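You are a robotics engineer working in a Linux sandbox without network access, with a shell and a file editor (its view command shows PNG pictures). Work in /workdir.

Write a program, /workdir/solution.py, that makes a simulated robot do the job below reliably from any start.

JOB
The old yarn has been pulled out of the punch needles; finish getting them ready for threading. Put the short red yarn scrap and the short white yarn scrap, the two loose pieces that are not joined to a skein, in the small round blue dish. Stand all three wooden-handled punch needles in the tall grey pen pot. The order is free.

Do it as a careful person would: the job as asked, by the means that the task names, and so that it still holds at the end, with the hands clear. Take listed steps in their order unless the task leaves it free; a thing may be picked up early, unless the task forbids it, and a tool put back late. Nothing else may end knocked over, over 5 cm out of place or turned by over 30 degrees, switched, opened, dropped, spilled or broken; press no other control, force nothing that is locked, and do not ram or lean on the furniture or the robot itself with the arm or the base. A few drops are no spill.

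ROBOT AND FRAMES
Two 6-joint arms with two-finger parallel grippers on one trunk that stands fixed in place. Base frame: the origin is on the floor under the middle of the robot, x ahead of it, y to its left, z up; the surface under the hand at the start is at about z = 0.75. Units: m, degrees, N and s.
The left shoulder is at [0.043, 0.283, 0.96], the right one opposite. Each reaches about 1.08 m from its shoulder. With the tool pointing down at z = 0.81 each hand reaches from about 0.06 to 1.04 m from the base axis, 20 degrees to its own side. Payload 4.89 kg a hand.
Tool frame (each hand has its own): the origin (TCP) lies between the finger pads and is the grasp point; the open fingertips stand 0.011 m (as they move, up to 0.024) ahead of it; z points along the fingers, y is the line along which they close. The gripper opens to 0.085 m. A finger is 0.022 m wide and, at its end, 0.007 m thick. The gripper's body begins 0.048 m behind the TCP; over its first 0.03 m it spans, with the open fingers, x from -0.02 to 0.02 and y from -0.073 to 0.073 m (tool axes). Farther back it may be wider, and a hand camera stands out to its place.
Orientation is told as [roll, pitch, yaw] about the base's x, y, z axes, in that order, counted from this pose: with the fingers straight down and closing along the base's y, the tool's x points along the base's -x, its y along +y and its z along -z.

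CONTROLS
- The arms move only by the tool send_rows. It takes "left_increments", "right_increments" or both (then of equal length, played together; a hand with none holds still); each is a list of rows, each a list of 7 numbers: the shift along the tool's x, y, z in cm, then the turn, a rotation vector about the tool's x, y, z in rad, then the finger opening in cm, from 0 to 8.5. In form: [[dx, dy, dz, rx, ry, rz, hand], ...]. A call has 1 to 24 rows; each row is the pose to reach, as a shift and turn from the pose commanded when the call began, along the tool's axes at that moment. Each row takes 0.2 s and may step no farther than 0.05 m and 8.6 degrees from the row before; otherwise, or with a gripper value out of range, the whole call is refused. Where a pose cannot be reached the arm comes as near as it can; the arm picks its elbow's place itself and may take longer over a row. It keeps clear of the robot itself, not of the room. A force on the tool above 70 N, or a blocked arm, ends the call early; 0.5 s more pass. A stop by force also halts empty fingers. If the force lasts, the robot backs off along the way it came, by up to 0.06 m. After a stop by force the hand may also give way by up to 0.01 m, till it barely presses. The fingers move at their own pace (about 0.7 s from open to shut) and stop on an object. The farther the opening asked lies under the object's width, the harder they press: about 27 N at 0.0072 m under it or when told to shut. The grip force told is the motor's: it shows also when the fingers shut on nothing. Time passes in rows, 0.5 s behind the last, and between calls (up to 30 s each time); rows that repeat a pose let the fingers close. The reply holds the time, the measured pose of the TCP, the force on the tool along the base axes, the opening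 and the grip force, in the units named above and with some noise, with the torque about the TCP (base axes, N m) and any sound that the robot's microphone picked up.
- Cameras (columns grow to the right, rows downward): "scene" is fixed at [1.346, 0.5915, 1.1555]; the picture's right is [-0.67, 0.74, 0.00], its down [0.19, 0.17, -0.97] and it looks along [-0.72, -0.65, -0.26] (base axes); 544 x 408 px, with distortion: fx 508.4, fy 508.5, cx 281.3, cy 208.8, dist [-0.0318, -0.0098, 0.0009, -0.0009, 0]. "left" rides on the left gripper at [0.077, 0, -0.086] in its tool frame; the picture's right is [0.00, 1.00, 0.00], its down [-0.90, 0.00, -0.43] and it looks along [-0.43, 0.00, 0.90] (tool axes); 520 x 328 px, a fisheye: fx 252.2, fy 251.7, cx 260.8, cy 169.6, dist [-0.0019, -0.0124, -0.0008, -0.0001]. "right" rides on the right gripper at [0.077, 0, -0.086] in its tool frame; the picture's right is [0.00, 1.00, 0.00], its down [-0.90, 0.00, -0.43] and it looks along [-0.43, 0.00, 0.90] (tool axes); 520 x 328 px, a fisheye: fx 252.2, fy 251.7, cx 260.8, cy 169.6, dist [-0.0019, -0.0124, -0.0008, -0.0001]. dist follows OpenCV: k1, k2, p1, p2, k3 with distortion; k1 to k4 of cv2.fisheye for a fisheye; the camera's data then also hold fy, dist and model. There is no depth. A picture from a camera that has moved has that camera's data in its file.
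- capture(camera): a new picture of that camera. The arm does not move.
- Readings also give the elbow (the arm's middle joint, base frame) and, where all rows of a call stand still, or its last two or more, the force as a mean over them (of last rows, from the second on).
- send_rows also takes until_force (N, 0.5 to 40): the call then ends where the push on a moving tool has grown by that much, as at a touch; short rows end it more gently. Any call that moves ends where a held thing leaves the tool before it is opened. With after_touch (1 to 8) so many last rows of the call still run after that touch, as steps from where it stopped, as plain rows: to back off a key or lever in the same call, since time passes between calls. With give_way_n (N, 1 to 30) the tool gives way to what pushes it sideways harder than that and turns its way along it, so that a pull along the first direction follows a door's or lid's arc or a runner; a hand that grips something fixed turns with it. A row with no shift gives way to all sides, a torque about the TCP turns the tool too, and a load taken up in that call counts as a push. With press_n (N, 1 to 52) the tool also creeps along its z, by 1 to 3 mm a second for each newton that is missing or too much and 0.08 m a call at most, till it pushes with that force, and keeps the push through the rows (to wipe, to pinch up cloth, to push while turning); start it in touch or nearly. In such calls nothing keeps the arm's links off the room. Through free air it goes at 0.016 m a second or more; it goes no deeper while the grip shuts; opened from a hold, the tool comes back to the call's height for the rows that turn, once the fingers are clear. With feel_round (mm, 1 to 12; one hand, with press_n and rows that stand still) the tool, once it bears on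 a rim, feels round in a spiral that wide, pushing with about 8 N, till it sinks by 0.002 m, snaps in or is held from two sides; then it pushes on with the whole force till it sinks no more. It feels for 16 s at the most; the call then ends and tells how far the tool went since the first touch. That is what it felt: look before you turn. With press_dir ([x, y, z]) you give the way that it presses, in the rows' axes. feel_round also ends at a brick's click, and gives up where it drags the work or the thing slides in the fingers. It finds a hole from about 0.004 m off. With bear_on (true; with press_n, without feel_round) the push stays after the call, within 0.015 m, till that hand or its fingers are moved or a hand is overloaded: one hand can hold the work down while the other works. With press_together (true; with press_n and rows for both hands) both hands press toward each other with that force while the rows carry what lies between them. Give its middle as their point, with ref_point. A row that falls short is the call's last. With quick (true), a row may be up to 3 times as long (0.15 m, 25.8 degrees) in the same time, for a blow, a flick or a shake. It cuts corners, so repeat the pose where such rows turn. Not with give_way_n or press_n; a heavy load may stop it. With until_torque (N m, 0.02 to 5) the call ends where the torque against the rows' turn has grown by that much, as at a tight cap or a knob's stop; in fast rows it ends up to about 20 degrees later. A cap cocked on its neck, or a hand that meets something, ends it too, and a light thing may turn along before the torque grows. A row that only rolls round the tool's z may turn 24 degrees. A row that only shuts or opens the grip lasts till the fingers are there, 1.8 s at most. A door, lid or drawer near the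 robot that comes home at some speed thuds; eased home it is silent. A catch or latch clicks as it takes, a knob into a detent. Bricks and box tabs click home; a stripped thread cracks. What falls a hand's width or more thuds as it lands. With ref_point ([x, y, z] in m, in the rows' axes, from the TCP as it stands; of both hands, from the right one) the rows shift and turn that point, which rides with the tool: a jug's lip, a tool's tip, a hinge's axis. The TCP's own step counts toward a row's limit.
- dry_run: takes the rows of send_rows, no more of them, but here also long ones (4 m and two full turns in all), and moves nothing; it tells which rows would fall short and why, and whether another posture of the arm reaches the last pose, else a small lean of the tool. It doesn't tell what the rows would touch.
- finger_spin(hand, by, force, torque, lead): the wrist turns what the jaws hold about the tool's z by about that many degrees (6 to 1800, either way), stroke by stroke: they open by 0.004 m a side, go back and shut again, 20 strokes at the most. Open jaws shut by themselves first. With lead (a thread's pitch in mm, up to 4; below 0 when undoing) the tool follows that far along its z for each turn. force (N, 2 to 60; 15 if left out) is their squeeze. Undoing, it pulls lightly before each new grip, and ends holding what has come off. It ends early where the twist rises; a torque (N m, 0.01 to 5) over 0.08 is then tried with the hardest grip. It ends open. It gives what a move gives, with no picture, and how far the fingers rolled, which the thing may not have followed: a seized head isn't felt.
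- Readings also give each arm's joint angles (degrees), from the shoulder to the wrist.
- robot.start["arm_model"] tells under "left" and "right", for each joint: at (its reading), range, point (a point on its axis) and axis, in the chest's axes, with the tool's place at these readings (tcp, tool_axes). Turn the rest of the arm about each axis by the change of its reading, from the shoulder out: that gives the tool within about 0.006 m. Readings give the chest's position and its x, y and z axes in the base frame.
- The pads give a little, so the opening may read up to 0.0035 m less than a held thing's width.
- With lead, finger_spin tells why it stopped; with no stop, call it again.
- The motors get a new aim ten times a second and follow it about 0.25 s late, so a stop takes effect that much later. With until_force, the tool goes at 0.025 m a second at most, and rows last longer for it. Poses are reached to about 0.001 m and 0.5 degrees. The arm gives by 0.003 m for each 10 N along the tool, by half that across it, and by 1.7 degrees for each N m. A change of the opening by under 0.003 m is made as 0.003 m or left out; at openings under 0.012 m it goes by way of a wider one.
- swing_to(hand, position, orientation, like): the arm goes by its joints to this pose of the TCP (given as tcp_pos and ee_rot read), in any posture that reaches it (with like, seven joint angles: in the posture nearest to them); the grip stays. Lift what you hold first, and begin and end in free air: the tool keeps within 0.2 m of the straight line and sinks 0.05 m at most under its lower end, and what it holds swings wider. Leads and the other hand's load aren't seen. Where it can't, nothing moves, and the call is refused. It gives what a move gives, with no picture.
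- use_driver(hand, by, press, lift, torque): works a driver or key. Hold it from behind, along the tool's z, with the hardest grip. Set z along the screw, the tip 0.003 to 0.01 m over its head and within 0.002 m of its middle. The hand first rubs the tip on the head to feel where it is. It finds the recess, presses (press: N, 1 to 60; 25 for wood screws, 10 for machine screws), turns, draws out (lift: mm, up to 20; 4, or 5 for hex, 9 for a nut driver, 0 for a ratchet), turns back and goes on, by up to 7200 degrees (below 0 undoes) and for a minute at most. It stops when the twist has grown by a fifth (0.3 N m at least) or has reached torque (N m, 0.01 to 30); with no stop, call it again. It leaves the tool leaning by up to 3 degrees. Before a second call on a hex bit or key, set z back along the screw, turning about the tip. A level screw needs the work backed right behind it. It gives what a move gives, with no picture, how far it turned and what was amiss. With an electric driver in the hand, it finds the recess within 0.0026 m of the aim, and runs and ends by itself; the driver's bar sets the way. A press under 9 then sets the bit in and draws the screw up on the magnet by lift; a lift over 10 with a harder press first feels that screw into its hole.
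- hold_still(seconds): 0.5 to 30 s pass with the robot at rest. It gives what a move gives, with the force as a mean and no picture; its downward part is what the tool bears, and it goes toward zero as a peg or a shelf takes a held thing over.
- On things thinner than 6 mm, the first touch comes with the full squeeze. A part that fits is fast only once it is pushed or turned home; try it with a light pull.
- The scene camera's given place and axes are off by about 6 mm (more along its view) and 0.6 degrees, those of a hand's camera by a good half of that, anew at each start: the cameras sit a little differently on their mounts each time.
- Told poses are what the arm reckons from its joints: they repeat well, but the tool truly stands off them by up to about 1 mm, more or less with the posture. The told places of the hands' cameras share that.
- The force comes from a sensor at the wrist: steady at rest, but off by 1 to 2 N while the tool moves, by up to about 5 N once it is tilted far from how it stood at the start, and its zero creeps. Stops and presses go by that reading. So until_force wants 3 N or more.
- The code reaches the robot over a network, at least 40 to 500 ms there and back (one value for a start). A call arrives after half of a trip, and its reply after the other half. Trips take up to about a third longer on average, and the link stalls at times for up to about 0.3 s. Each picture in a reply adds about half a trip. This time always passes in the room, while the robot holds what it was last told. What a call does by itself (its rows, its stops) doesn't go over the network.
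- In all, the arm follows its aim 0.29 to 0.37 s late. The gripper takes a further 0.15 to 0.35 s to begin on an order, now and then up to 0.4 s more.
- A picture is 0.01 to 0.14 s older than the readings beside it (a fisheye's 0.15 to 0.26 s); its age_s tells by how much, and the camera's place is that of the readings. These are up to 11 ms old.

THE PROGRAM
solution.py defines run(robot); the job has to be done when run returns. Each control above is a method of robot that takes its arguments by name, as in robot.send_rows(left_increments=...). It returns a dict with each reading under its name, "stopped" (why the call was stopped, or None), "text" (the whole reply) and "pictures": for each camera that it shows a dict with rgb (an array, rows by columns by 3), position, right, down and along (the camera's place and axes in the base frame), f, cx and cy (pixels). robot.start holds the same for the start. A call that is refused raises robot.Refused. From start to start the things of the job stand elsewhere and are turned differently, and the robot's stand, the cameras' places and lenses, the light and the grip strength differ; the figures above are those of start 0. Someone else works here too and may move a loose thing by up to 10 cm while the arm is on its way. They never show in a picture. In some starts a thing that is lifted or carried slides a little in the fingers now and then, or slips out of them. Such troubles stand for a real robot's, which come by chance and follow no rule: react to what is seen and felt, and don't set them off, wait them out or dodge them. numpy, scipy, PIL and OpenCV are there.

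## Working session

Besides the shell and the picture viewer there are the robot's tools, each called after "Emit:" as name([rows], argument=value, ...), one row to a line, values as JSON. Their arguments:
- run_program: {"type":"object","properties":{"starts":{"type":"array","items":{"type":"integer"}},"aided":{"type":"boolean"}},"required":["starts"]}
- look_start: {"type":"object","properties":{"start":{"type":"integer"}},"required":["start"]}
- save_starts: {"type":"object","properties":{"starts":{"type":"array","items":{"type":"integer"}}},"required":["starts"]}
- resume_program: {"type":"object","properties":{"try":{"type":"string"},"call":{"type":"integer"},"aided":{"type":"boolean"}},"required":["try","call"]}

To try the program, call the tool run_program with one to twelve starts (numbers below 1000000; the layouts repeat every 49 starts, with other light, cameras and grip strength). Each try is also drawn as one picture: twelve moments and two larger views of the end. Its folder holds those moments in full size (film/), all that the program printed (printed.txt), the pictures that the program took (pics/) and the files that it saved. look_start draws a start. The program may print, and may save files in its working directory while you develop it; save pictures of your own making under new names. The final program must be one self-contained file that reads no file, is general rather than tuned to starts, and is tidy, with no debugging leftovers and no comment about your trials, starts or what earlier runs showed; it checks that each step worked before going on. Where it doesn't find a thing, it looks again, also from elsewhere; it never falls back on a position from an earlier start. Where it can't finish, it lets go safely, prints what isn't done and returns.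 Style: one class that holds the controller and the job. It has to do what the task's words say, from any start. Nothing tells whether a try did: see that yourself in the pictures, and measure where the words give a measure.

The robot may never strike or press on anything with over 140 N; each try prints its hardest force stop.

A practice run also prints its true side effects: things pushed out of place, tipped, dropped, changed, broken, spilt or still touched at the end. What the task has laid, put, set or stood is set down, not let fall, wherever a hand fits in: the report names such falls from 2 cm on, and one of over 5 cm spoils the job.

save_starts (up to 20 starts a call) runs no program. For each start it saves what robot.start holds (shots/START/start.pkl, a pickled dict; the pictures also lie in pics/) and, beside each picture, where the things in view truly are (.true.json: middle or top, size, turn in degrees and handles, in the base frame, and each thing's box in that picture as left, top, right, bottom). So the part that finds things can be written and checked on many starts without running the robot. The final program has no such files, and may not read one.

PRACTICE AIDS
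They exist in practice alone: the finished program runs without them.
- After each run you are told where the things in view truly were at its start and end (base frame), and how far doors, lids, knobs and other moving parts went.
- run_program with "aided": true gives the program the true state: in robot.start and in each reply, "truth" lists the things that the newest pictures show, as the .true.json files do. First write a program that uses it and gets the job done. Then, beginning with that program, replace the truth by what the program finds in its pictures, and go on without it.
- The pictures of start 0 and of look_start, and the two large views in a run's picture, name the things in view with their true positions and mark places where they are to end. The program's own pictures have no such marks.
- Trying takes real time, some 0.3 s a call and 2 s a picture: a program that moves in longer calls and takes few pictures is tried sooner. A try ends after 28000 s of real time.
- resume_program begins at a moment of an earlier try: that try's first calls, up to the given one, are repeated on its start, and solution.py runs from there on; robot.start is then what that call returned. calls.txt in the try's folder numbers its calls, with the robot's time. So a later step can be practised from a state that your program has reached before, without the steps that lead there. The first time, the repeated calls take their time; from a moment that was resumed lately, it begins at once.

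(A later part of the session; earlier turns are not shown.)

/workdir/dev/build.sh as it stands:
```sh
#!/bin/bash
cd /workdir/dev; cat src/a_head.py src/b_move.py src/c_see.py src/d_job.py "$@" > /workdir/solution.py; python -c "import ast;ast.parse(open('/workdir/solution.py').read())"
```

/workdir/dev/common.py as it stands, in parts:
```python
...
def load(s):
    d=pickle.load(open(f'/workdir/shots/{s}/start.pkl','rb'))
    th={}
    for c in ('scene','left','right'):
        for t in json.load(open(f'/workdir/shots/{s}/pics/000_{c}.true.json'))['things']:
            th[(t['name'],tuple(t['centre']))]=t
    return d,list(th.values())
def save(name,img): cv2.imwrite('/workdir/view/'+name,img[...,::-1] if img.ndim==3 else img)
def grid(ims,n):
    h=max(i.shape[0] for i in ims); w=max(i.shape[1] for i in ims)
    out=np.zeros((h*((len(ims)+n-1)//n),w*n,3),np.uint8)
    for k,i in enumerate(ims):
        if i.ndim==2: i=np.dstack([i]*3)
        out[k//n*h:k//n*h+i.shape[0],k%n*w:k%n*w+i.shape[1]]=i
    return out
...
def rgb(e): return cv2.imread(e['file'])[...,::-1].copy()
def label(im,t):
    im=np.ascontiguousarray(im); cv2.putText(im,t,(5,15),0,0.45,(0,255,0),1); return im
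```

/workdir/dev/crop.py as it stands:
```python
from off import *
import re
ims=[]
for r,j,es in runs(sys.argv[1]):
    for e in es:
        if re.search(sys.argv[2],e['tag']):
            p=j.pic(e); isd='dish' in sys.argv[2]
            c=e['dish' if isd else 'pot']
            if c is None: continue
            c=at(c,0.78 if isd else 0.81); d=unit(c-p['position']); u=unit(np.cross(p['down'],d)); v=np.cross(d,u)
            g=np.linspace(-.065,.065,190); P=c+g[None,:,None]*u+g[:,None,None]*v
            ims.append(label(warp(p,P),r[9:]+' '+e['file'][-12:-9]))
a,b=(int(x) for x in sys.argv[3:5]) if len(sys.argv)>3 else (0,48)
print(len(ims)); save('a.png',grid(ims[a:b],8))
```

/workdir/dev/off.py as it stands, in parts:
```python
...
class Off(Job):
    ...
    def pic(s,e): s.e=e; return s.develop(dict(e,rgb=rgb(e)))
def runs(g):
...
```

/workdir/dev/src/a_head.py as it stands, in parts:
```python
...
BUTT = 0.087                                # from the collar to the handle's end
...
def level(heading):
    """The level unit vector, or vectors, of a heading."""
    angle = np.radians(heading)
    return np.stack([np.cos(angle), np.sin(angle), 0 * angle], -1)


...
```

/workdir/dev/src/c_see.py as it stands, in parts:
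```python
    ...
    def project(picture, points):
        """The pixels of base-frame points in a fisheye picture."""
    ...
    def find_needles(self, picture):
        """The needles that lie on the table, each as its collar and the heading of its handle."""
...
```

Emit:
run_program(starts=[119,262,214,204,350,14,26,168,217,266])

```text
start 119: the program ran to its end; ended at 298 s after 119 calls; force stops 0; side effects: none; picture: runs/018_start119/film.png
truly, at the start (base frame, m): white yarn scrap middle [0.492, -0.101, 0.753]; dish for yarn ends middle [0.7, -0.023, 0.773], turned -88.0 degrees; red yarn scrap middle [0.502, 0.016, 0.753]; punch needle middle [0.901, -0.117, 0.764], turned 171.0 degrees; pen pot middle [0.931, 0.091, 0.799], turned -71.0 degrees; punch needle middle [0.899, -0.086, 0.764], turned 168.0 degrees; punch needle middle [0.892, -0.051, 0.764], turned 170.0 degrees; yarn skein middle [0.664, 0.3, 0.79], turned 90.0 degrees; red yarn middle [0.695, 0.111, 0.753]; embroidery frame middle [0.895, -0.43, 0.787], turned 90.0 degrees; yarn skein middle [0.789, 0.33, 0.79], turned 90.0 degrees
truly, at the end (base frame, m): white yarn scrap middle [0.695, -0.024, 0.76]; dish for yarn ends middle [0.7, -0.023, 0.773], turned -88.0 degrees; red yarn scrap middle [0.697, -0.016, 0.764]; punch needle middle [0.92, 0.076, 0.819], turned 166.0 degrees; pen pot middle [0.93, 0.094, 0.799], turned -72.0 degrees; punch needle middle [0.928, 0.113, 0.821], turned 168.0 degrees; punch needle middle [0.922, 0.096, 0.813], turned 170.0 degrees; yarn skein middle [0.664, 0.3, 0.79], turned 90.0 degrees; red yarn middle [0.695, 0.111, 0.753]; yarn skein middle [0.789, 0.33, 0.79], turned 90.0 degrees
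truly, parts that move: phone holder's jaw slides from 0 (shut) to 20 (open) mm: -0 at the start, -0 to -0 on the way, -0 at the end
t 263.4 refit [ 2.     -2.2222 -4.1111  0.4649  0.308 ]
Done: scraps in the dish, needles in the pen pot.

start 262: the program ran to its end; ended at 264 s after 119 calls; force stops 0; side effects: none; picture: runs/018_start262/film.png
truly, at the start (base frame, m): white yarn scrap middle [0.442, -0.051, 0.753]; dish for yarn ends middle [0.603, -0.04, 0.773], turned -80.0 degrees; red yarn scrap middle [0.452, 0.066, 0.753]; punch needle middle [0.851, -0.067, 0.764], turned 171.0 degrees; pen pot middle [0.898, 0.106, 0.799], turned -164.0 degrees; punch needle middle [0.849, -0.036, 0.764], turned 168.0 degrees; punch needle middle [0.842, -0.001, 0.764], turned 170.0 degrees; yarn skein middle [0.614, 0.35, 0.79], turned 90.0 degrees; red yarn middle [0.645, 0.161, 0.753]; yarn skein middle [0.739, 0.38, 0.79], turned 90.0 degrees; black yarn middle [0.862, 0.246, 0.754]; marker pen middle [0.92, 0.315, 0.759], turned 168.0 degrees
truly, at the end (base frame, m): white yarn scrap middle [0.598, -0.041, 0.761]; dish for yarn ends middle [0.603, -0.04, 0.773], turned -80.0 degrees; red yarn scrap middle [0.602, -0.031, 0.763]; punch needle middle [0.892, 0.127, 0.819], turned 168.0 degrees; pen pot middle [0.895, 0.108, 0.799], turned -162.0 degrees; punch needle middle [0.886, 0.091, 0.82], turned 171.0 degrees; punch needle middle [0.887, 0.11, 0.812], turned 168.0 degrees; yarn skein middle [0.614, 0.35, 0.79], turned 90.0 degrees; red yarn middle [0.645, 0.161, 0.753]; yarn skein middle [0.739, 0.38, 0.79], turned 90.0 degrees
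truly, parts that move: phone holder's jaw slides from 0 (shut) to 20 (open) mm: -0 at the start, -0 to -0 on the way, -0 at the end
Done: scraps in the dish, needles in the pen pot.

start 214: the program ran to its end; ended at 275 s after 121 calls; force stops 0; side effects: none; picture: runs/018_start214/film.png
truly, at the start (base frame, m): white yarn scrap middle [0.392, -0.101, 0.753]; dish for yarn ends middle [0.608, -0.098, 0.773], turned 75.0 degrees; red yarn scrap middle [0.402, 0.016, 0.753]; punch needle middle [0.801, -0.117, 0.764], turned 171.0 degrees; pen pot middle [0.851, 0.059, 0.799], turned 140.0 degrees; punch needle middle [0.799, -0.086, 0.764], turned 168.0 degrees; punch needle middle [0.792, -0.051, 0.764], turned 170.0 degrees; yarn skein middle [0.564, 0.3, 0.79], turned 90.0 degrees; yarn skein middle [0.689, 0.33, 0.79], turned 90.0 degrees; red yarn middle [0.595, 0.111, 0.753]; black yarn middle [0.812, 0.196, 0.754]; marker pen middle [0.87, 0.265, 0.759], turned 168.0 degrees
truly, at the end (base frame, m): white yarn scrap middle [0.609, -0.1, 0.765]; dish for yarn ends middle [0.608, -0.098, 0.773], turned 75.0 degrees; red yarn scrap middle [0.607, -0.089, 0.768]; punch needle middle [0.84, 0.043, 0.819], turned 168.0 degrees; pen pot middle [0.849, 0.061, 0.799], turned 140.0 degrees; punch needle middle [0.847, 0.081, 0.82], turned 172.0 degrees; punch needle middle [0.841, 0.062, 0.812], turned 170.0 degrees; yarn skein middle [0.564, 0.3, 0.79], turned 90.0 degrees; red yarn middle [0.595, 0.111, 0.753]; yarn skein middle [0.689, 0.33, 0.79], turned 90.0 degrees; embroidery frame middle [0.795, -0.43, 0.787], turned 90.0 degrees
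truly, parts that move: phone holder's jaw slides from 0 (shut) to 20 (open) mm: -0 at the start, -0 to -0 on the way, -0 at the end
Done: scraps in the dish, needles in the pen pot.

start 204: the program ran to its end; ended at 280 s after 119 calls; force stops 0; side effects: none; picture: runs/018_start204/film.png
truly, at the start (base frame, m): white yarn scrap middle [0.392, -0.001, 0.753]; dish for yarn ends middle [0.539, 0.082, 0.773], turned 104.0 degrees; red yarn scrap middle [0.402, 0.116, 0.753]; punch needle middle [0.801, -0.017, 0.764], turned 171.0 degrees; pen pot middle [0.958, 0.103, 0.799], turned 116.0 degrees; punch needle middle [0.799, 0.014, 0.764], turned 168.0 degrees; punch needle middle [0.792, 0.049, 0.764], turned 170.0 degrees; embroidery frame middle [0.795, -0.33, 0.787], turned 90.0 degrees; yarn skein middle [0.564, 0.4, 0.79], turned 90.0 degrees; red yarn middle [0.595, 0.211, 0.753]; yarn skein middle [0.689, 0.43, 0.79], turned 90.0 degrees
truly, at the end (base frame, m): white yarn scrap middle [0.534, 0.082, 0.76]; dish for yarn ends middle [0.539, 0.082, 0.773], turned 104.0 degrees; red yarn scrap middle [0.543, 0.089, 0.764]; punch needle middle [0.948, 0.088, 0.819], turned 175.0 degrees; pen pot middle [0.956, 0.106, 0.799], turned 115.0 degrees; punch needle middle [0.953, 0.126, 0.82], turned 176.0 degrees; punch needle middle [0.948, 0.108, 0.813], turned 178.0 degrees; red yarn middle [0.595, 0.211, 0.753]; yarn skein middle [0.564, 0.4, 0.79], turned 90.0 degrees; yarn skein middle [0.689, 0.43, 0.79], turned 90.0 degrees
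truly, parts that move: phone holder's jaw slides from 0 (shut) to 20 (open) mm: -0 at the start, -0 to -0 on the way, -0 at the end
t 199.9 refit [ 2.2222  0.8889 -3.6667  0.7269  0.259 ]
Done: scraps in the dish, needles in the pen pot.

start 350: the program ran to its end; ended at 267 s after 119 calls; force stops 0; side effects: none; picture: runs/018_start350/film.png
truly, at the start (base frame, m): white yarn scrap middle [0.442, -0.051, 0.753]; dish for yarn ends middle [0.612, -0.048, 0.773], turned 68.0 degrees; red yarn scrap middle [0.452, 0.066, 0.753]; punch needle middle [0.851, -0.067, 0.764], turned 171.0 degrees; pen pot middle [1.018, 0.142, 0.799], turned 88.0 degrees; punch needle middle [0.849, -0.036, 0.764], turned 168.0 degrees; punch needle middle [0.842, -0.001, 0.764], turned 170.0 degrees; yarn skein middle [0.614, 0.35, 0.79], turned 90.0 degrees; red yarn middle [0.645, 0.161, 0.753]; yarn skein middle [0.739, 0.38, 0.79], turned 90.0 degrees; phone holder's jaw middle [1.019, 0.201, 1.034], slid to -0.0 (shut 0.0, open 0.02)
truly, at the end (base frame, m): white yarn scrap middle [0.603, -0.063, 0.768]; dish for yarn ends middle [0.612, -0.048, 0.773], turned 68.0 degrees; red yarn scrap middle [0.611, -0.042, 0.768]; punch needle middle [1.01, 0.124, 0.819], turned 173.0 degrees; pen pot middle [1.017, 0.143, 0.799], turned 88.0 degrees; punch needle middle [1.015, 0.162, 0.82], turned 174.0 degrees; punch needle middle [1.009, 0.144, 0.812], turned 178.0 degrees; yarn skein middle [0.614, 0.35, 0.79], turned 90.0 degrees; red yarn middle [0.645, 0.161, 0.753]; yarn skein middle [0.739, 0.38, 0.79], turned 90.0 degrees
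truly, parts that move: phone holder's jaw slides from 0 (shut) to 20 (open) mm: -0 at the start, -0 to -0 on the way, -0 at the end
Done: scraps in the dish, needles in the pen pot.

start 14: the program ran to its end; ended at 261 s after 119 calls; force stops 0; side effects: none; picture: runs/018_start14/film.png
truly, at the start (base frame, m): white yarn scrap middle [0.492, -0.051, 0.753]; dish for yarn ends middle [0.652, -0.008, 0.773], turned -161.0 degrees; red yarn scrap middle [0.502, 0.066, 0.753]; punch needle middle [0.901, -0.067, 0.764], turned 171.0 degrees; pen pot middle [1.028, 0.145, 0.799], turned 7.0 degrees; punch needle middle [0.899, -0.036, 0.764], turned 168.0 degrees; punch needle middle [0.892, -0.001, 0.764], turned 170.0 degrees; yarn skein middle [0.664, 0.35, 0.79], turned 90.0 degrees; embroidery frame middle [0.895, -0.379, 0.787], turned 90.0 degrees; red yarn middle [0.695, 0.161, 0.753]
truly, at the end (base frame, m): white yarn scrap middle [0.646, -0.008, 0.76]; dish for yarn ends middle [0.652, -0.008, 0.773], turned -161.0 degrees; red yarn scrap middle [0.653, -0.001, 0.762]; punch needle middle [1.022, 0.128, 0.819], turned 175.0 degrees; pen pot middle [1.027, 0.146, 0.799], turned 7.0 degrees; punch needle middle [1.026, 0.166, 0.82], turned 169.0 degrees; punch needle middle [1.02, 0.148, 0.813], turned 179.0 degrees; yarn skein middle [0.664, 0.35, 0.79], turned 90.0 degrees; red yarn middle [0.695, 0.161, 0.753]
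truly, parts that move: phone holder's jaw slides from 0 (shut) to 20 (open) mm: -0 at the start, -0 to -0 on the way, -0 at the end
Done: scraps in the dish, needles in the pen pot.

start 26: the program ran to its end; ended at 301 s after 127 calls; force stops 0; side effects: none; picture: runs/018_start26/film.png
truly, at the start (base frame, m): white yarn scrap middle [0.492, -0.101, 0.753]; dish for yarn ends middle [0.666, -0.079, 0.773], turned 132.0 degrees; red yarn scrap middle [0.502, 0.016, 0.753]; punch needle middle [0.901, -0.117, 0.764], turned 171.0 degrees; pen pot middle [1.02, 0.053, 0.799], turned 176.0 degrees; punch needle middle [0.899, -0.086, 0.764], turned 168.0 degrees; punch needle middle [0.892, -0.051, 0.764], turned 170.0 degrees; yarn skein middle [0.664, 0.3, 0.79], turned 90.0 degrees
truly, at the end (base frame, m): white yarn scrap middle [0.663, -0.08, 0.76]; dish for yarn ends middle [0.666, -0.079, 0.773], turned 132.0 degrees; red yarn scrap middle [0.662, -0.079, 0.763]; punch needle middle [1.012, 0.034, 0.819], turned 170.0 degrees; pen pot middle [1.02, 0.053, 0.799], turned 175.0 degrees; punch needle middle [1.017, 0.072, 0.82], turned 176.0 degrees; punch needle middle [1.012, 0.053, 0.812], turned 175.0 degrees; yarn skein middle [0.664, 0.3, 0.79], turned 90.0 degrees; red yarn middle [0.695, 0.111, 0.753]; yarn skein middle [0.789, 0.33, 0.79], turned 90.0 degrees
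truly, parts that move: phone holder's jaw slides from 0 (shut) to 20 (open) mm: -0 at the start, -0 to -0 on the way, -0 at the end
Done: scraps in the dish, needles in the pen pot.

start 168: the program ran to its end; ended at 282 s after 119 calls; force stops 0; side effects: none; picture: runs/018_start168/film.png
truly, at the start (base frame, m): white yarn scrap middle [0.492, -0.101, 0.753]; dish for yarn ends middle [0.7, -0.023, 0.773], turned -88.0 degrees; red yarn scrap middle [0.502, 0.016, 0.753]; punch needle middle [0.901, -0.117, 0.764], turned 171.0 degrees; pen pot middle [0.931, 0.091, 0.799], turned -71.0 degrees; punch needle middle [0.899, -0.086, 0.764], turned 168.0 degrees; punch needle middle [0.892, -0.051, 0.764], turned 170.0 degrees; yarn skein middle [0.664, 0.3, 0.79], turned 90.0 degrees; embroidery frame middle [0.895, -0.429, 0.787], turned 90.0 degrees; red yarn middle [0.695, 0.111, 0.753]
truly, at the end (base frame, m): white yarn scrap middle [0.694, -0.022, 0.76]; dish for yarn ends middle [0.7, -0.023, 0.773], turned -88.0 degrees; red yarn scrap middle [0.697, -0.018, 0.764]; punch needle middle [0.923, 0.072, 0.819], turned 169.0 degrees; pen pot middle [0.93, 0.09, 0.799], turned -71.0 degrees; punch needle middle [0.928, 0.11, 0.82], turned 164.0 degrees; punch needle middle [0.922, 0.092, 0.813], turned 173.0 degrees; yarn skein middle [0.664, 0.3, 0.79], turned 90.0 degrees; red yarn middle [0.695, 0.111, 0.753]; yarn skein middle [0.789, 0.33, 0.79], turned 90.0 degrees
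truly, parts that move: phone holder's jaw slides from 0 (shut) to 20 (open) mm: -0 at the start, -0 to -0 on the way, -0 at the end
Done: scraps in the dish, needles in the pen pot.

start 217: the program ran to its end; ended at 308 s after 119 calls; force stops 0; side effects: none; picture: runs/018_start217/film.png
truly, at the start (base frame, m): white yarn scrap middle [0.492, -0.101, 0.753]; dish for yarn ends middle [0.7, -0.023, 0.773], turned -88.0 degrees; red yarn scrap middle [0.502, 0.016, 0.753]; punch needle middle [0.901, -0.117, 0.764], turned 171.0 degrees; pen pot middle [0.931, 0.091, 0.799], turned -71.0 degrees; punch needle middle [0.899, -0.086, 0.764], turned 168.0 degrees; punch needle middle [0.892, -0.051, 0.764], turned 170.0 degrees; yarn skein middle [0.664, 0.3, 0.79], turned 90.0 degrees; yarn skein middle [0.789, 0.33, 0.79], turned 90.0 degrees; red yarn middle [0.695, 0.111, 0.753]
truly, at the end (base frame, m): white yarn scrap middle [0.694, -0.022, 0.76]; dish for yarn ends middle [0.7, -0.023, 0.773], turned -88.0 degrees; red yarn scrap middle [0.7, -0.016, 0.763]; punch needle middle [0.928, 0.109, 0.819], turned 172.0 degrees; pen pot middle [0.93, 0.09, 0.799], turned -71.0 degrees; punch needle middle [0.924, 0.071, 0.82], turned 171.0 degrees; punch needle middle [0.922, 0.09, 0.813], turned 170.0 degrees; yarn skein middle [0.664, 0.3, 0.79], turned 90.0 degrees; red yarn middle [0.695, 0.111, 0.753]; yarn skein middle [0.789, 0.33, 0.79], turned 90.0 degrees
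truly, parts that move: phone holder's jaw slides from 0 (shut) to 20 (open) mm: -0 at the start, -0 to -0 on the way, -0 at the end
t 163.5 refit [-1.5556 -1.7778 -4.6667  0.7853  0.1267]
Done: scraps in the dish, needles in the pen pot.

start 266: the program ran to its end; ended at 305 s after 119 calls; force stops 0; side effects: none; picture: runs/018_start266/film.png
truly, at the start (base frame, m): white yarn scrap middle [0.492, -0.101, 0.753]; dish for yarn ends middle [0.7, -0.023, 0.773], turned -88.0 degrees; red yarn scrap middle [0.502, 0.016, 0.753]; punch needle middle [0.901, -0.117, 0.764], turned 171.0 degrees; pen pot middle [0.931, 0.091, 0.799], turned -71.0 degrees; punch needle middle [0.899, -0.086, 0.764], turned 168.0 degrees; punch needle middle [0.892, -0.051, 0.764], turned 170.0 degrees; yarn skein middle [0.664, 0.3, 0.79], turned 90.0 degrees; yarn skein middle [0.789, 0.33, 0.79], turned 90.0 degrees; red yarn middle [0.695, 0.111, 0.753]
truly, at the end (base frame, m): white yarn scrap middle [0.697, -0.024, 0.763]; dish for yarn ends middle [0.7, -0.023, 0.773], turned -88.0 degrees; red yarn scrap middle [0.695, -0.012, 0.774]; punch needle middle [0.923, 0.074, 0.819], turned 167.0 degrees; pen pot middle [0.931, 0.091, 0.799], turned -71.0 degrees; punch needle middle [0.93, 0.111, 0.82], turned 168.0 degrees; punch needle middle [0.923, 0.093, 0.812], turned 169.0 degrees; yarn skein middle [0.664, 0.3, 0.79], turned 90.0 degrees; red yarn middle [0.695, 0.111, 0.753]; yarn skein middle [0.789, 0.33, 0.79], turned 90.0 degrees
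truly, parts that move: phone holder's jaw slides from 0 (shut) to 20 (open) mm: -0 at the start, -0 to -0 on the way, -0 at the end
Done: scraps in the dish, needles in the pen pot.
```

```bash
cd /workdir/dev; python crop.py '018_*' inspect_dish
```

```text
20
```

View /workdir/view/a.png

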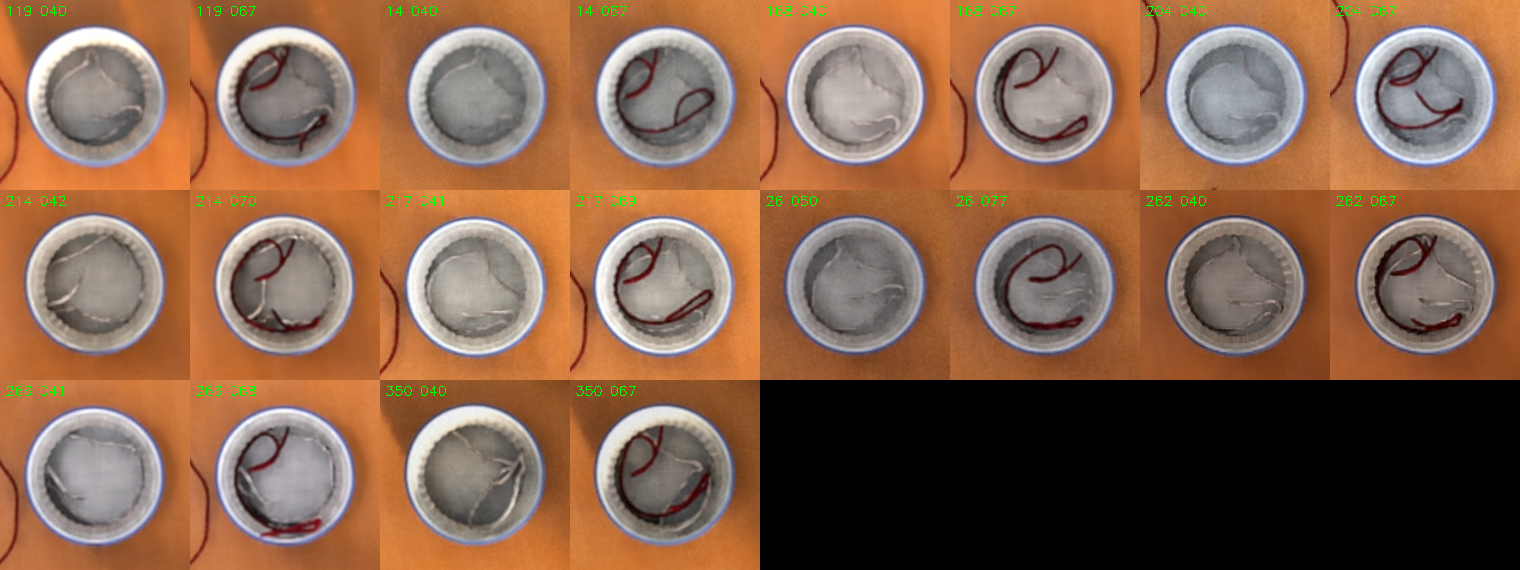

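View /workdir/runs/018_start266/film.png

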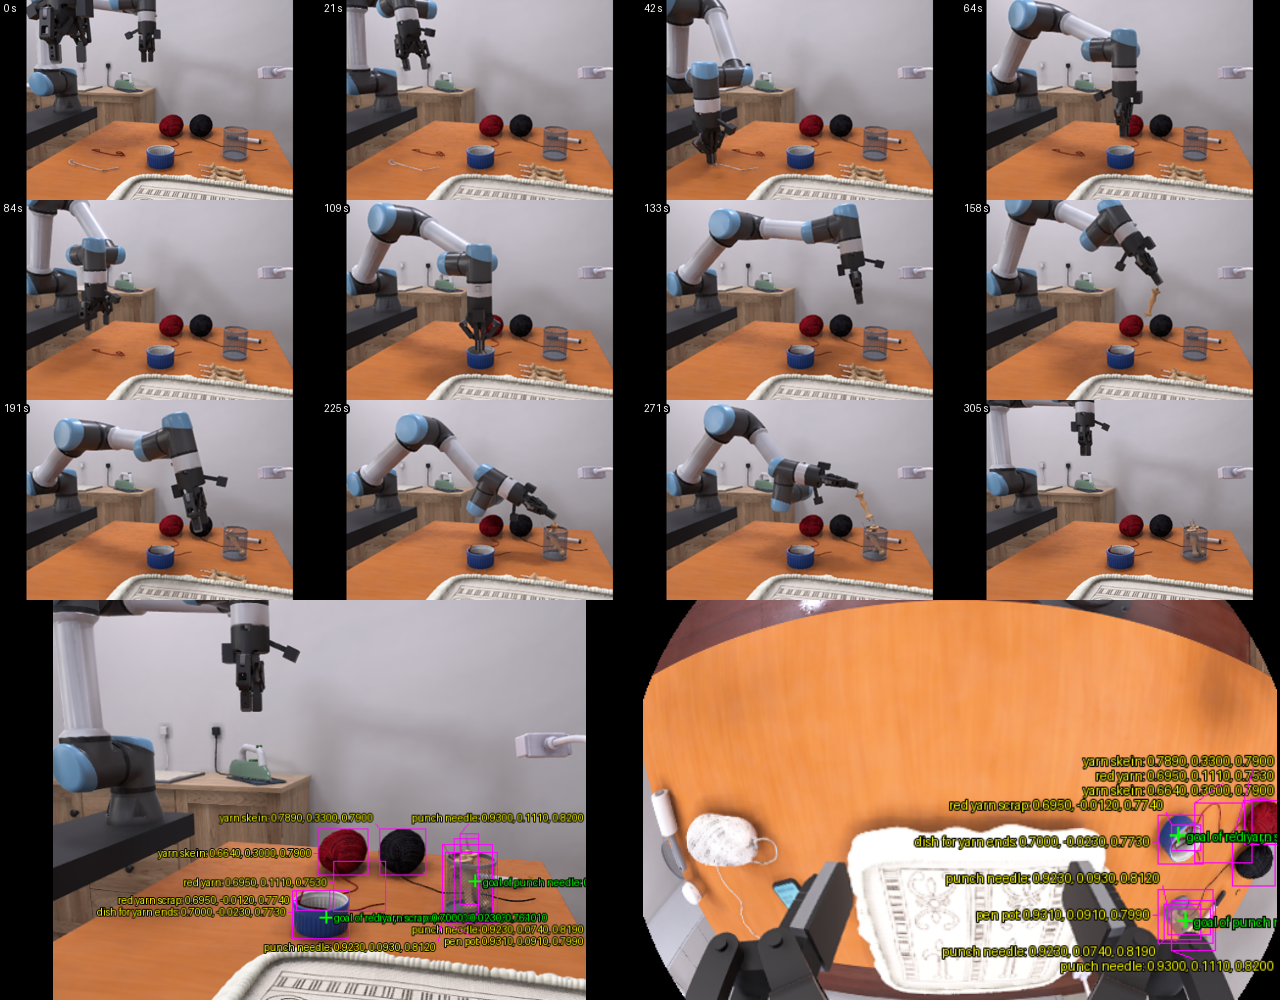

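```bash
cd /workdir/dev; cat > x2.py <<'E'

class Fault(Dev):
    """memory faults: as if things had been moved by up to 10 cm"""
    def __init__(s,robot):
        super().__init__(robot); s.rng=np.random.default_rng(int(abs(robot.start['left_tcp_pos'][0])*1e4)); s.done=set()
    def once(s,k):
        if k in s.done: return None
        s.done.add(k); d=level(s.rng.uniform(0,360))*s.rng.uniform(.05,.1); print('t',s.reading['t'],'FAULT',k,d); return d
    def lift_scrap(s,colour,scrap):
        d=s.once('scrap') if colour=='red' else None
        if d is not None:
            scrap=scrap+d; s.seen_at[colour]=s.seen_at[colour]+d
        super().lift_scrap(colour,scrap)
        d=s.once('dish'+colour)
        if d is not None: s.dish=s.dish+d
    def take_needle(s,collar,heading):
        d=s.once('needle') if s.stood==1 else None
        if d is not None: collar=collar+d; s.seen_at['needle']=s.seen_at['needle']+d
        super().take_needle(collar,heading)
        d=s.once('pot%d'%s.stood) if s.stood!=1 else None
        if d is not None: s.pot=s.pot+d
Dev=Fault
E
./build.sh wrap.py x2.py
```

```text
(no output)
```

Emit:
run_program(starts=[392,393,394,395,396,397], aided=true)

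```text
start 392: the program ran to its end; ended at 327 s after 149 calls; force stops 0; side effects: none; picture: runs/019_start392/film.png
truly, at the start (base frame, m): white yarn scrap middle [0.492, -0.001, 0.753]; dish for yarn ends middle [0.709, 0.067, 0.773], turned 134.0 degrees; red yarn scrap middle [0.502, 0.116, 0.753]; punch needle middle [0.901, -0.017, 0.764], turned 171.0 degrees; pen pot middle [1.048, 0.145, 0.799], turned 12.0 degrees; punch needle middle [0.899, 0.014, 0.764], turned 168.0 degrees; punch needle middle [0.892, 0.049, 0.764], turned 170.0 degrees; yarn skein middle [0.664, 0.4, 0.79], turned 90.0 degrees; red yarn middle [0.695, 0.211, 0.753]
truly, at the end (base frame, m): white yarn scrap middle [0.704, 0.069, 0.76]; dish for yarn ends middle [0.709, 0.067, 0.773], turned 134.0 degrees; red yarn scrap middle [0.708, 0.074, 0.763]; punch needle middle [1.046, 0.127, 0.819], turned -171.0 degrees; pen pot middle [1.047, 0.146, 0.799], turned 13.0 degrees; punch needle middle [1.046, 0.166, 0.82], turned 173.0 degrees; punch needle middle [1.04, 0.147, 0.813], turned -176.0 degrees; red yarn middle [0.695, 0.211, 0.753]; yarn skein middle [0.664, 0.4, 0.79], turned 90.0 degrees
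truly, parts that move: phone holder's jaw slides from 0 (shut) to 20 (open) mm: -0 at the start, -0 to -0 on the way, -0 at the end
t 38.8 FAULT dishwhite [-0.0809  0.0318  0.    ]
t 72.4 FAULT scrap [ 0.0756 -0.004   0.    ]
Trying again: the red scrap no longer lies where it was seen
t 92.6 FAULT dishred [ 0.0454 -0.0833  0.    ]
t 142.3 FAULT pot0 [0.0028 0.0654 0.    ]
Trying again: the pen pot no longer stands where it was seen
t 172.4 refit [ 0.4444 -0.4444 -3.      0.7068  0.3778]
t 197.8 FAULT needle [ 0.0441 -0.049   0.    ]
Trying again: the needle no longer lies where it was seen
t 266.5 FAULT pot2 [-0.0656  0.0739  0.    ]
Trying again: the pen pot no longer stands where it was seen
t 296.1 refit [ 1.1111  0.     -4.6667  0.6358  0.2953]
Done: scraps in the dish, needles in the pen pot.

start 393: the program ran to its end; ended at 383 s after 149 calls; force stops 0; side effects: none; picture: runs/019_start393/film.png
truly, at the start (base frame, m): white yarn scrap middle [0.392, -0.051, 0.753]; dish for yarn ends middle [0.616, -0.043, 0.773], turned -155.0 degrees; red yarn scrap middle [0.402, 0.066, 0.753]; punch needle middle [0.801, -0.067, 0.764], turned 171.0 degrees; pen pot middle [0.941, 0.151, 0.799], turned 173.0 degrees; punch needle middle [0.799, -0.036, 0.764], turned 168.0 degrees; punch needle middle [0.792, -0.001, 0.764], turned 170.0 degrees; yarn skein middle [0.564, 0.35, 0.79], turned 90.0 degrees; yarn skein middle [0.689, 0.38, 0.79], turned 90.0 degrees; red yarn middle [0.595, 0.161, 0.753]; phone holder's jaw middle [0.969, 0.201, 1.034], slid to -0.0 (shut 0.0, open 0.02); black yarn middle [0.812, 0.246, 0.754]
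truly, at the end (base frame, m): white yarn scrap middle [0.613, -0.041, 0.761]; dish for yarn ends middle [0.616, -0.043, 0.773], turned -155.0 degrees; red yarn scrap middle [0.612, -0.036, 0.766]; punch needle middle [0.936, 0.135, 0.819], turned 179.0 degrees; pen pot middle [0.94, 0.153, 0.799], turned 173.0 degrees; punch needle middle [0.938, 0.173, 0.82], turned 175.0 degrees; punch needle middle [0.932, 0.155, 0.813], turned 176.0 degrees; yarn skein middle [0.564, 0.35, 0.79], turned 90.0 degrees; red yarn middle [0.595, 0.161, 0.753]; yarn skein middle [0.689, 0.38, 0.79], turned 90.0 degrees
truly, parts that move: phone holder's jaw slides from 0 (shut) to 20 (open) mm: -0 at the start, -0 to -0 on the way, -0 at the end
t 46.3 FAULT dishwhite [-0.0704 -0.0294  0.    ]
t 86.2 FAULT scrap [0.0241 0.0589 0.    ]
Trying again: the red scrap no longer lies where it was seen
t 110.8 FAULT dishred [-0.0204  0.0693  0.    ]
t 169.2 FAULT pot0 [ 0.0324 -0.0414  0.    ]
Trying again: the pen pot no longer stands where it was seen
t 233.0 FAULT needle [0.062  0.0043 0.    ]
Trying again: the needle no longer lies where it was seen
t 314.3 FAULT pot2 [-0.0064 -0.0708  0.    ]
Trying again: the pen pot no longer stands where it was seen
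Done: scraps in the dish, needles in the pen pot.

start 394: the program ran to its end; ended at 660 s after 256 calls; force stops 0; side effects: none; picture: runs/019_start394/film.png
truly, at the start (base frame, m): white yarn scrap middle [0.392, -0.051, 0.753]; dish for yarn ends middle [0.573, -0.042, 0.773], turned 46.0 degrees; red yarn scrap middle [0.402, 0.066, 0.753]; punch needle middle [0.801, -0.067, 0.764], turned 171.0 degrees; pen pot middle [0.789, 0.153, 0.799], turned -34.0 degrees; punch needle middle [0.799, -0.036, 0.764], turned 168.0 degrees; punch needle middle [0.792, -0.001, 0.764], turned 170.0 degrees; phone holder's jaw middle [0.969, 0.201, 1.034], slid to -0.0 (shut 0.0, open 0.02); yarn skein middle [0.564, 0.35, 0.79], turned 90.0 degrees; red yarn middle [0.595, 0.161, 0.753]; yarn skein middle [0.689, 0.38, 0.79], turned 90.0 degrees; black yarn middle [0.812, 0.246, 0.754]; embroidery frame middle [0.795, -0.38, 0.787], turned 90.0 degrees; marker pen middle [0.87, 0.315, 0.759], turned 168.0 degrees
truly, at the end (base frame, m): white yarn scrap middle [0.579, -0.046, 0.766]; dish for yarn ends middle [0.573, -0.042, 0.773], turned 46.0 degrees; red yarn scrap middle [0.574, -0.043, 0.77]; punch needle middle [0.801, -0.067, 0.764], turned 171.0 degrees; pen pot middle [0.788, 0.154, 0.799], turned -36.0 degrees; punch needle middle [0.781, 0.136, 0.821], turned -179.0 degrees; punch needle middle [0.78, 0.156, 0.813], turned 180.0 degrees; yarn skein middle [0.564, 0.35, 0.79], turned 90.0 degrees; red yarn middle [0.595, 0.161, 0.753]; yarn skein middle [0.689, 0.38, 0.79], turned 90.0 degrees
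truly, parts that move: phone holder's jaw slides from 0 (shut) to 20 (open) mm: -0 at the start, -0 to -0 on the way, -0 at the end
t 44.6 FAULT dishwhite [ 0.0532 -0.0682  0.    ]
t 83.7 FAULT scrap [-0.0429 -0.0468  0.    ]
Trying again: the red scrap no longer lies where it was seen
t 107.0 FAULT dishred [-0.0448 -0.0695  0.    ]
t 161.8 FAULT pot0 [-0.0533  0.0484  0.    ]
Trying again: the pen pot no longer stands where it was seen
t 195.1 refit [ 1.7778 -0.4444 -3.2222  0.6326  0.3551]
t 224.4 FAULT needle [-0.0723  0.0244  0.    ]
Trying again: the needle no longer lies where it was seen
Trying again: the needle no longer lies where it was seen
Trying again: the needle no longer lies where it was seen
Trying again: the needle no longer lies where it was seen
Trying again: the needle no longer lies where it was seen
Trying again: the needle no longer lies where it was seen
Trying again: the needle no longer lies where it was seen
Trying again: the needle no longer lies where it was seen
Trying again: the needle no longer lies where it was seen
Trying again: the needle no longer lies where it was seen
Trying again: the needle no longer lies where it was seen
Trying again: the needle no longer lies where it was seen
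Trying again: the needle no longer lies where it was seen
Trying again: the needle no longer lies where it was seen
Trying again: the needle no longer lies where it was seen
Not done: not all needles are seen to stand in the pen pot

start 395: the program ran to its end; ended at 392 s after 169 calls; force stops 0; side effects: none; picture: runs/019_start395/film.png
truly, at the start (base frame, m): white yarn scrap middle [0.392, -0.051, 0.753]; dish for yarn ends middle [0.564, -0.043, 0.773], turned 155.0 degrees; red yarn scrap middle [0.402, 0.066, 0.753]; punch needle middle [0.801, -0.067, 0.764], turned 171.0 degrees; pen pot middle [0.96, 0.049, 0.799], turned -171.0 degrees; punch needle middle [0.799, -0.036, 0.764], turned 168.0 degrees; punch needle middle [0.792, -0.001, 0.764], turned 170.0 degrees; yarn skein middle [0.564, 0.35, 0.79], turned 90.0 degrees; yarn skein middle [0.689, 0.38, 0.79], turned 90.0 degrees; phone holder's jaw middle [0.969, 0.201, 1.034], slid to -0.0 (shut 0.0, open 0.02); red yarn middle [0.595, 0.161, 0.753]; black yarn middle [0.812, 0.246, 0.754]; marker pen middle [0.87, 0.315, 0.759], turned 168.0 degrees; black yarn snippet middle [0.83, 0.429, 0.751]
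truly, at the end (base frame, m): white yarn scrap middle [0.57, -0.044, 0.763]; dish for yarn ends middle [0.57, -0.042, 0.773], turned 156.0 degrees; red yarn scrap middle [0.568, -0.033, 0.765]; punch needle middle [0.949, 0.036, 0.819], turned 166.0 degrees; pen pot middle [0.959, 0.052, 0.799], turned -170.0 degrees; punch needle middle [0.96, 0.073, 0.821], turned 175.0 degrees; punch needle middle [0.951, 0.056, 0.813], turned 166.0 degrees; yarn skein middle [0.564, 0.35, 0.79], turned 90.0 degrees; red yarn middle [0.595, 0.161, 0.753]; yarn skein middle [0.689, 0.38, 0.79], turned 90.0 degrees
truly, parts that move: phone holder's jaw slides from 0 (shut) to 20 (open) mm: -0 at the start, -0 to -0 on the way, -0 at the end
t 44.0 FAULT dishwhite [-0.0084  0.0508  0.    ]
t 79.1 FAULT scrap [ 0.0432 -0.0272  0.    ]
Trying again: the red scrap no longer lies where it was seen
t 100.9 FAULT dishred [ 0.0246 -0.0953  0.    ]
MOVED dish for yarn ends [0.564, -0.043, 0.773] [0.57, -0.042, 0.773] 155.0 156.0 t 130.3 18 stow_scrap
t 154.0 FAULT pot0 [ 0.0518 -0.0046  0.    ]
t 175.7 refit [ 0.     -0.4444 -0.8889  0.3498  0.2933]
Trying again: the needle cannot be stood in the pot as it is held
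t 235.6 FAULT needle [-0.0528  0.0585  0.    ]
Trying again: the needle no longer lies where it was seen
t 307.5 FAULT pot2 [0.0608 0.0425 0.    ]
t 329.2 refit [ 1.3333 -0.6667 -0.1111  0.4448  0.3449]
Trying again: the needle cannot be stood in the pot as it is held
Done: scraps in the dish, needles in the pen pot.

start 396: the program ran to its end; ended at 402 s after 151 calls; force stops 0; side effects: none; picture: runs/019_start396/film.png
truly, at the start (base frame, m): white yarn scrap middle [0.442, -0.051, 0.753]; dish for yarn ends middle [0.656, 0.017, 0.773], turned 67.0 degrees; red yarn scrap middle [0.452, 0.066, 0.753]; punch needle middle [0.851, -0.067, 0.764], turned 171.0 degrees; pen pot middle [0.887, 0.099, 0.799], turned -30.0 degrees; punch needle middle [0.849, -0.036, 0.764], turned 168.0 degrees; punch needle middle [0.842, -0.001, 0.764], turned 170.0 degrees; yarn skein middle [0.614, 0.35, 0.79], turned 90.0 degrees; red yarn middle [0.645, 0.161, 0.753]; embroidery frame middle [0.845, -0.38, 0.787], turned 90.0 degrees
truly, at the end (base frame, m): white yarn scrap middle [0.661, 0.008, 0.762]; dish for yarn ends middle [0.656, 0.017, 0.773], turned 67.0 degrees; red yarn scrap middle [0.654, 0.023, 0.763]; punch needle middle [0.878, 0.084, 0.819], turned 169.0 degrees; pen pot middle [0.884, 0.103, 0.799], turned -32.0 degrees; punch needle middle [0.881, 0.122, 0.82], turned 171.0 degrees; punch needle middle [0.876, 0.104, 0.812], turned 178.0 degrees; yarn skein middle [0.614, 0.35, 0.79], turned 90.0 degrees; red yarn middle [0.645, 0.161, 0.753]; yarn skein middle [0.739, 0.38, 0.79], turned 90.0 degrees
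truly, parts that move: phone holder's jaw slides from 0 (shut) to 20 (open) mm: -0 at the start, -0 to -0 on the way, -0 at the end
t 47.6 FAULT dishwhite [-0.0098 -0.077   0.    ]
t 89.1 FAULT scrap [-0.0648 -0.0187  0.    ]
Trying again: the red scrap no longer lies where it was seen
t 118.7 FAULT dishred [-0.0239 -0.0652  0.    ]
t 177.3 FAULT pot0 [-0.003   0.0832  0.    ]
Trying again: the pen pot no longer stands where it was seen
t 243.5 FAULT needle [ 0.0097 -0.0784  0.    ]
Trying again: the needle no longer lies where it was seen
t 285.1 refit [ 1.3333  0.6667 -5.      0.7472  0.2842]
t 329.2 FAULT pot2 [-0.0164  0.0891  0.    ]
Trying again: the pen pot no longer stands where it was seen
t 360.5 refit [  2.8889  -3.1111 -11.7778   0.5398   0.2033]
Done: scraps in the dish, needles in the pen pot.

start 397: the program ran to its end; ended at 613 s after 245 calls; force stops 0; side effects: none; picture: runs/019_start397/film.png
truly, at the start (base frame, m): white yarn scrap middle [0.442, -0.051, 0.753]; dish for yarn ends middle [0.623, -0.058, 0.773], turned 98.0 degrees; red yarn scrap middle [0.452, 0.066, 0.753]; punch needle middle [0.851, -0.067, 0.764], turned 171.0 degrees; pen pot middle [0.811, 0.151, 0.799], turned 121.0 degrees; punch needle middle [0.849, -0.036, 0.764], turned 168.0 degrees; punch needle middle [0.842, -0.001, 0.764], turned 170.0 degrees; yarn skein middle [0.614, 0.35, 0.79], turned 90.0 degrees; yarn skein middle [0.739, 0.38, 0.79], turned 90.0 degrees; red yarn middle [0.645, 0.161, 0.753]; embroidery frame middle [0.845, -0.379, 0.787], turned 90.0 degrees; black yarn middle [0.861, 0.247, 0.754]
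truly, at the end (base frame, m): white yarn scrap middle [0.618, -0.059, 0.761]; dish for yarn ends middle [0.623, -0.058, 0.773], turned 98.0 degrees; red yarn scrap middle [0.631, -0.053, 0.765]; punch needle middle [0.851, -0.067, 0.764], turned 171.0 degrees; pen pot middle [0.811, 0.151, 0.799], turned 121.0 degrees; punch needle middle [0.849, -0.036, 0.764], turned 168.0 degrees; punch needle middle [0.803, 0.154, 0.813], turned 171.0 degrees; yarn skein middle [0.614, 0.35, 0.79], turned 90.0 degrees; red yarn middle [0.645, 0.161, 0.753]; yarn skein middle [0.739, 0.38, 0.79], turned 90.0 degrees
truly, parts that move: phone holder's jaw slides from 0 (shut) to 20 (open) mm: -0 at the start, -0 to -0 on the way, -0 at the end
t 43.7 FAULT dishwhite [-0.0044 -0.0619  0.    ]
t 79.9 FAULT scrap [-0.0353 -0.0507  0.    ]
Trying again: the red scrap no longer lies where it was seen
t 102.6 FAULT dishred [-0.0501 -0.0511  0.    ]
t 155.4 FAULT pot0 [-0.0079  0.0968  0.    ]
Trying again: the pen pot no longer stands where it was seen
t 215.8 FAULT needle [-0.089   0.0122  0.    ]
Trying again: the needle no longer lies where it was seen
Trying again: the needle no longer lies where it was seen
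Trying again: the needle no longer lies where it was seen
Trying again: the needle no longer lies where it was seen
Trying again: the needle no longer lies where it was seen
Trying again: the needle no longer lies where it was seen
Trying again: the needle no longer lies where it was seen
Trying again: the needle no longer lies where it was seen
Trying again: the needle no longer lies where it was seen
Trying again: the needle no longer lies where it was seen
Trying again: the needle no longer lies where it was seen
Trying again: the needle no longer lies where it was seen
Trying again: the needle no longer lies where it was seen
Trying again: the needle no longer lies where it was seen
Trying again: the needle no longer lies where it was seen
Trying again: the needle no longer lies where it was seen
Not done: not all needles are seen to stand in the pen pot
```

```bash
cd /workdir/dev; cat > t22.py <<'E'
from off import *
ims=[]
for g,t in(('019_start394',500),('019_start397',400)):
    for r,j,es in runs(g):
        ks=[e for e in es if e['t']>t and 'inspect_pot' not in e['tag']][:2]
        for e in ks:
            p=j.pic(e); im=p['rgb'].copy(); n=j.find_needles(p); print(e['tag'],[(c*1000,round(h,1)) for c,h in n],j.quality)
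            for c,h in n:
                a,b=np.int32(j.project(p,np.array([c,c+level(h)*BUTT]))); cv2.line(im,tuple(a),tuple(b),(0,0,255),1); cv2.circle(im,tuple(a),3,(0,255,0),1)
            ims.append(label(cv2.resize(im,None,fx=1.4,fy=1.4),e['tag']))
save('a.png',grid(ims,2))
E
python t22.py
```

```text
stand_needle [(array([835.34, -70.97, 764.8 ]), np.float64(171.8))] [np.float32(0.5264239)]
straighten_needle/take_needle/take_needle [] []
stand_needle [(array([878.51, -41.24, 764.8 ]), np.float64(168.4))] [np.float32(0.48079678)]
straighten_needle/take_needle/take_needle [] []
```

View /workdir/view/a.png

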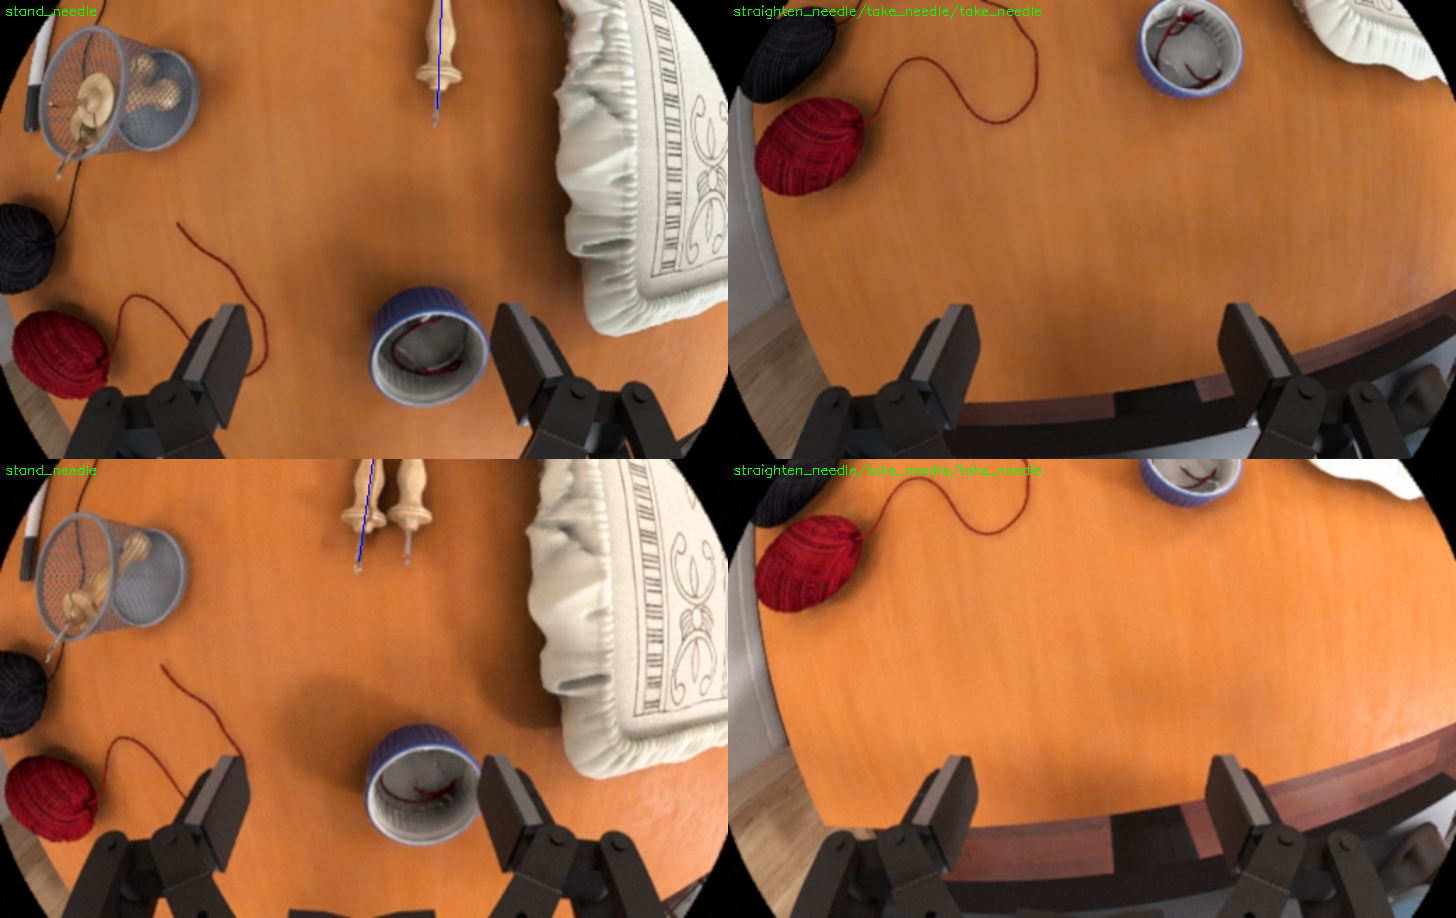

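```bash
cd /workdir/dev; cat > t23.py <<'E'
from off import *
ims=[]
for r,j,es in runs('019_start395'):
    for e in es:
        if 70<e['t']<135:
            print(e['t'],e['tag'],e['pose'][0]*1000,e['dish']*1000,e['truth']['dish for yarn ends'][0]['centre'])
            ims.append(label(cv2.resize(rgb(e),None,fx=.72,fy=.72),'%.0f '%e['t']+e['tag']))
save('a.png',grid(ims,4))
L=pickle.load(open('/workdir/runs/019_start395/log.pkl','rb'))
for f,r in L:
    if 100<r['t']<132: print(f,r['t'],r['left_tcp_pos'],r['left_ee_rot'],r['left_ft_force'],r['left_gripper_width'])
E
python t23.py
```

```text
71.5 stow_scrap [337.8 -27.4 951.6] [566.62 -42.87 750.  ] [0.564, -0.043, 0.773]
75.0 inspect_dish/stow_scrap [506.8 -28.8 898.4] [566.62 -42.87 750.  ] [0.564, -0.043, 0.773]
79.1 stow_scrap [339.6  78.8 951.4] [564.95 -43.2  750.  ] [0.564, -0.043, 0.773]
82.5 lift_scrap/lift_scrap/stow_scrap [403.4  47.  850.1] [564.95 -43.2  750.  ] [0.564, -0.043, 0.773]
85.7 stow_scrap [383.8  52.1 951.5] [564.95 -43.2  750.  ] [0.564, -0.043, 0.773]
88.8 lift_scrap/lift_scrap/stow_scrap [359.8  74.5 850.3] [564.95 -43.2  750.  ] [0.564, -0.043, 0.773]
100.9 lift_scrap/lift_scrap/stow_scrap [389.   68.6 990.6] [564.95 -43.2  750.  ] [0.564, -0.043, 0.773]
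106.4 coil_scrap/stow_scrap [ 551.2 -125.7  990.1] [ 589.55 -138.54  750.  ] [0.564, -0.043, 0.773]
110.1 coil_scrap/stow_scrap [526.9 -34.5 990.2] [566.55 -44.2  750.  ] [0.564, -0.043, 0.773]
130.3 stow_scrap [340.9  79.1 951.8] [566.55 -43.2  750.  ] [0.57, -0.042, 0.773]
134.1 inspect_dish/stow_scrap [506.7 -28.6 897.8] [566.55 -43.2  750.  ] [0.57, -0.042, 0.773]
lift_scrap 100.9 [0.389, 0.0686, 0.9906] [-0.1, 0.0, 167.9] [-0.6, -0.5, -0.4] 0.0012
travel 106.4 [0.5512, -0.1257, 0.9901] [0.0, -0.1, 162.4] [-0.1, -0.8, -0.2] 0.0012
travel 110.1 [0.5269, -0.0345, 0.9902] [0.2, 0.1, 167.3] [-0.4, -0.5, -0.1] 0.0012
coil_scrap 118.8 [0.5773, -0.0478, 0.7956] [0.1, 0.2, -22.5] [-0.2, -0.4, 0.3] 0.0012
set_fingers 120.8 [0.5773, -0.0478, 0.7956] [0.1, 0.2, -22.5] [-0.2, -0.6, 0.1] 0.0183
shift 122.7 [0.5771, -0.0474, 0.8657] [0.0, 0.0, -22.5] [0.2, -0.4, -0.9] 0.0183
travel 130.3 [0.3409, 0.0791, 0.9518] [0.2, 10.1, 167.8] [0.2, -1.4, -0.6] 0.0853
```

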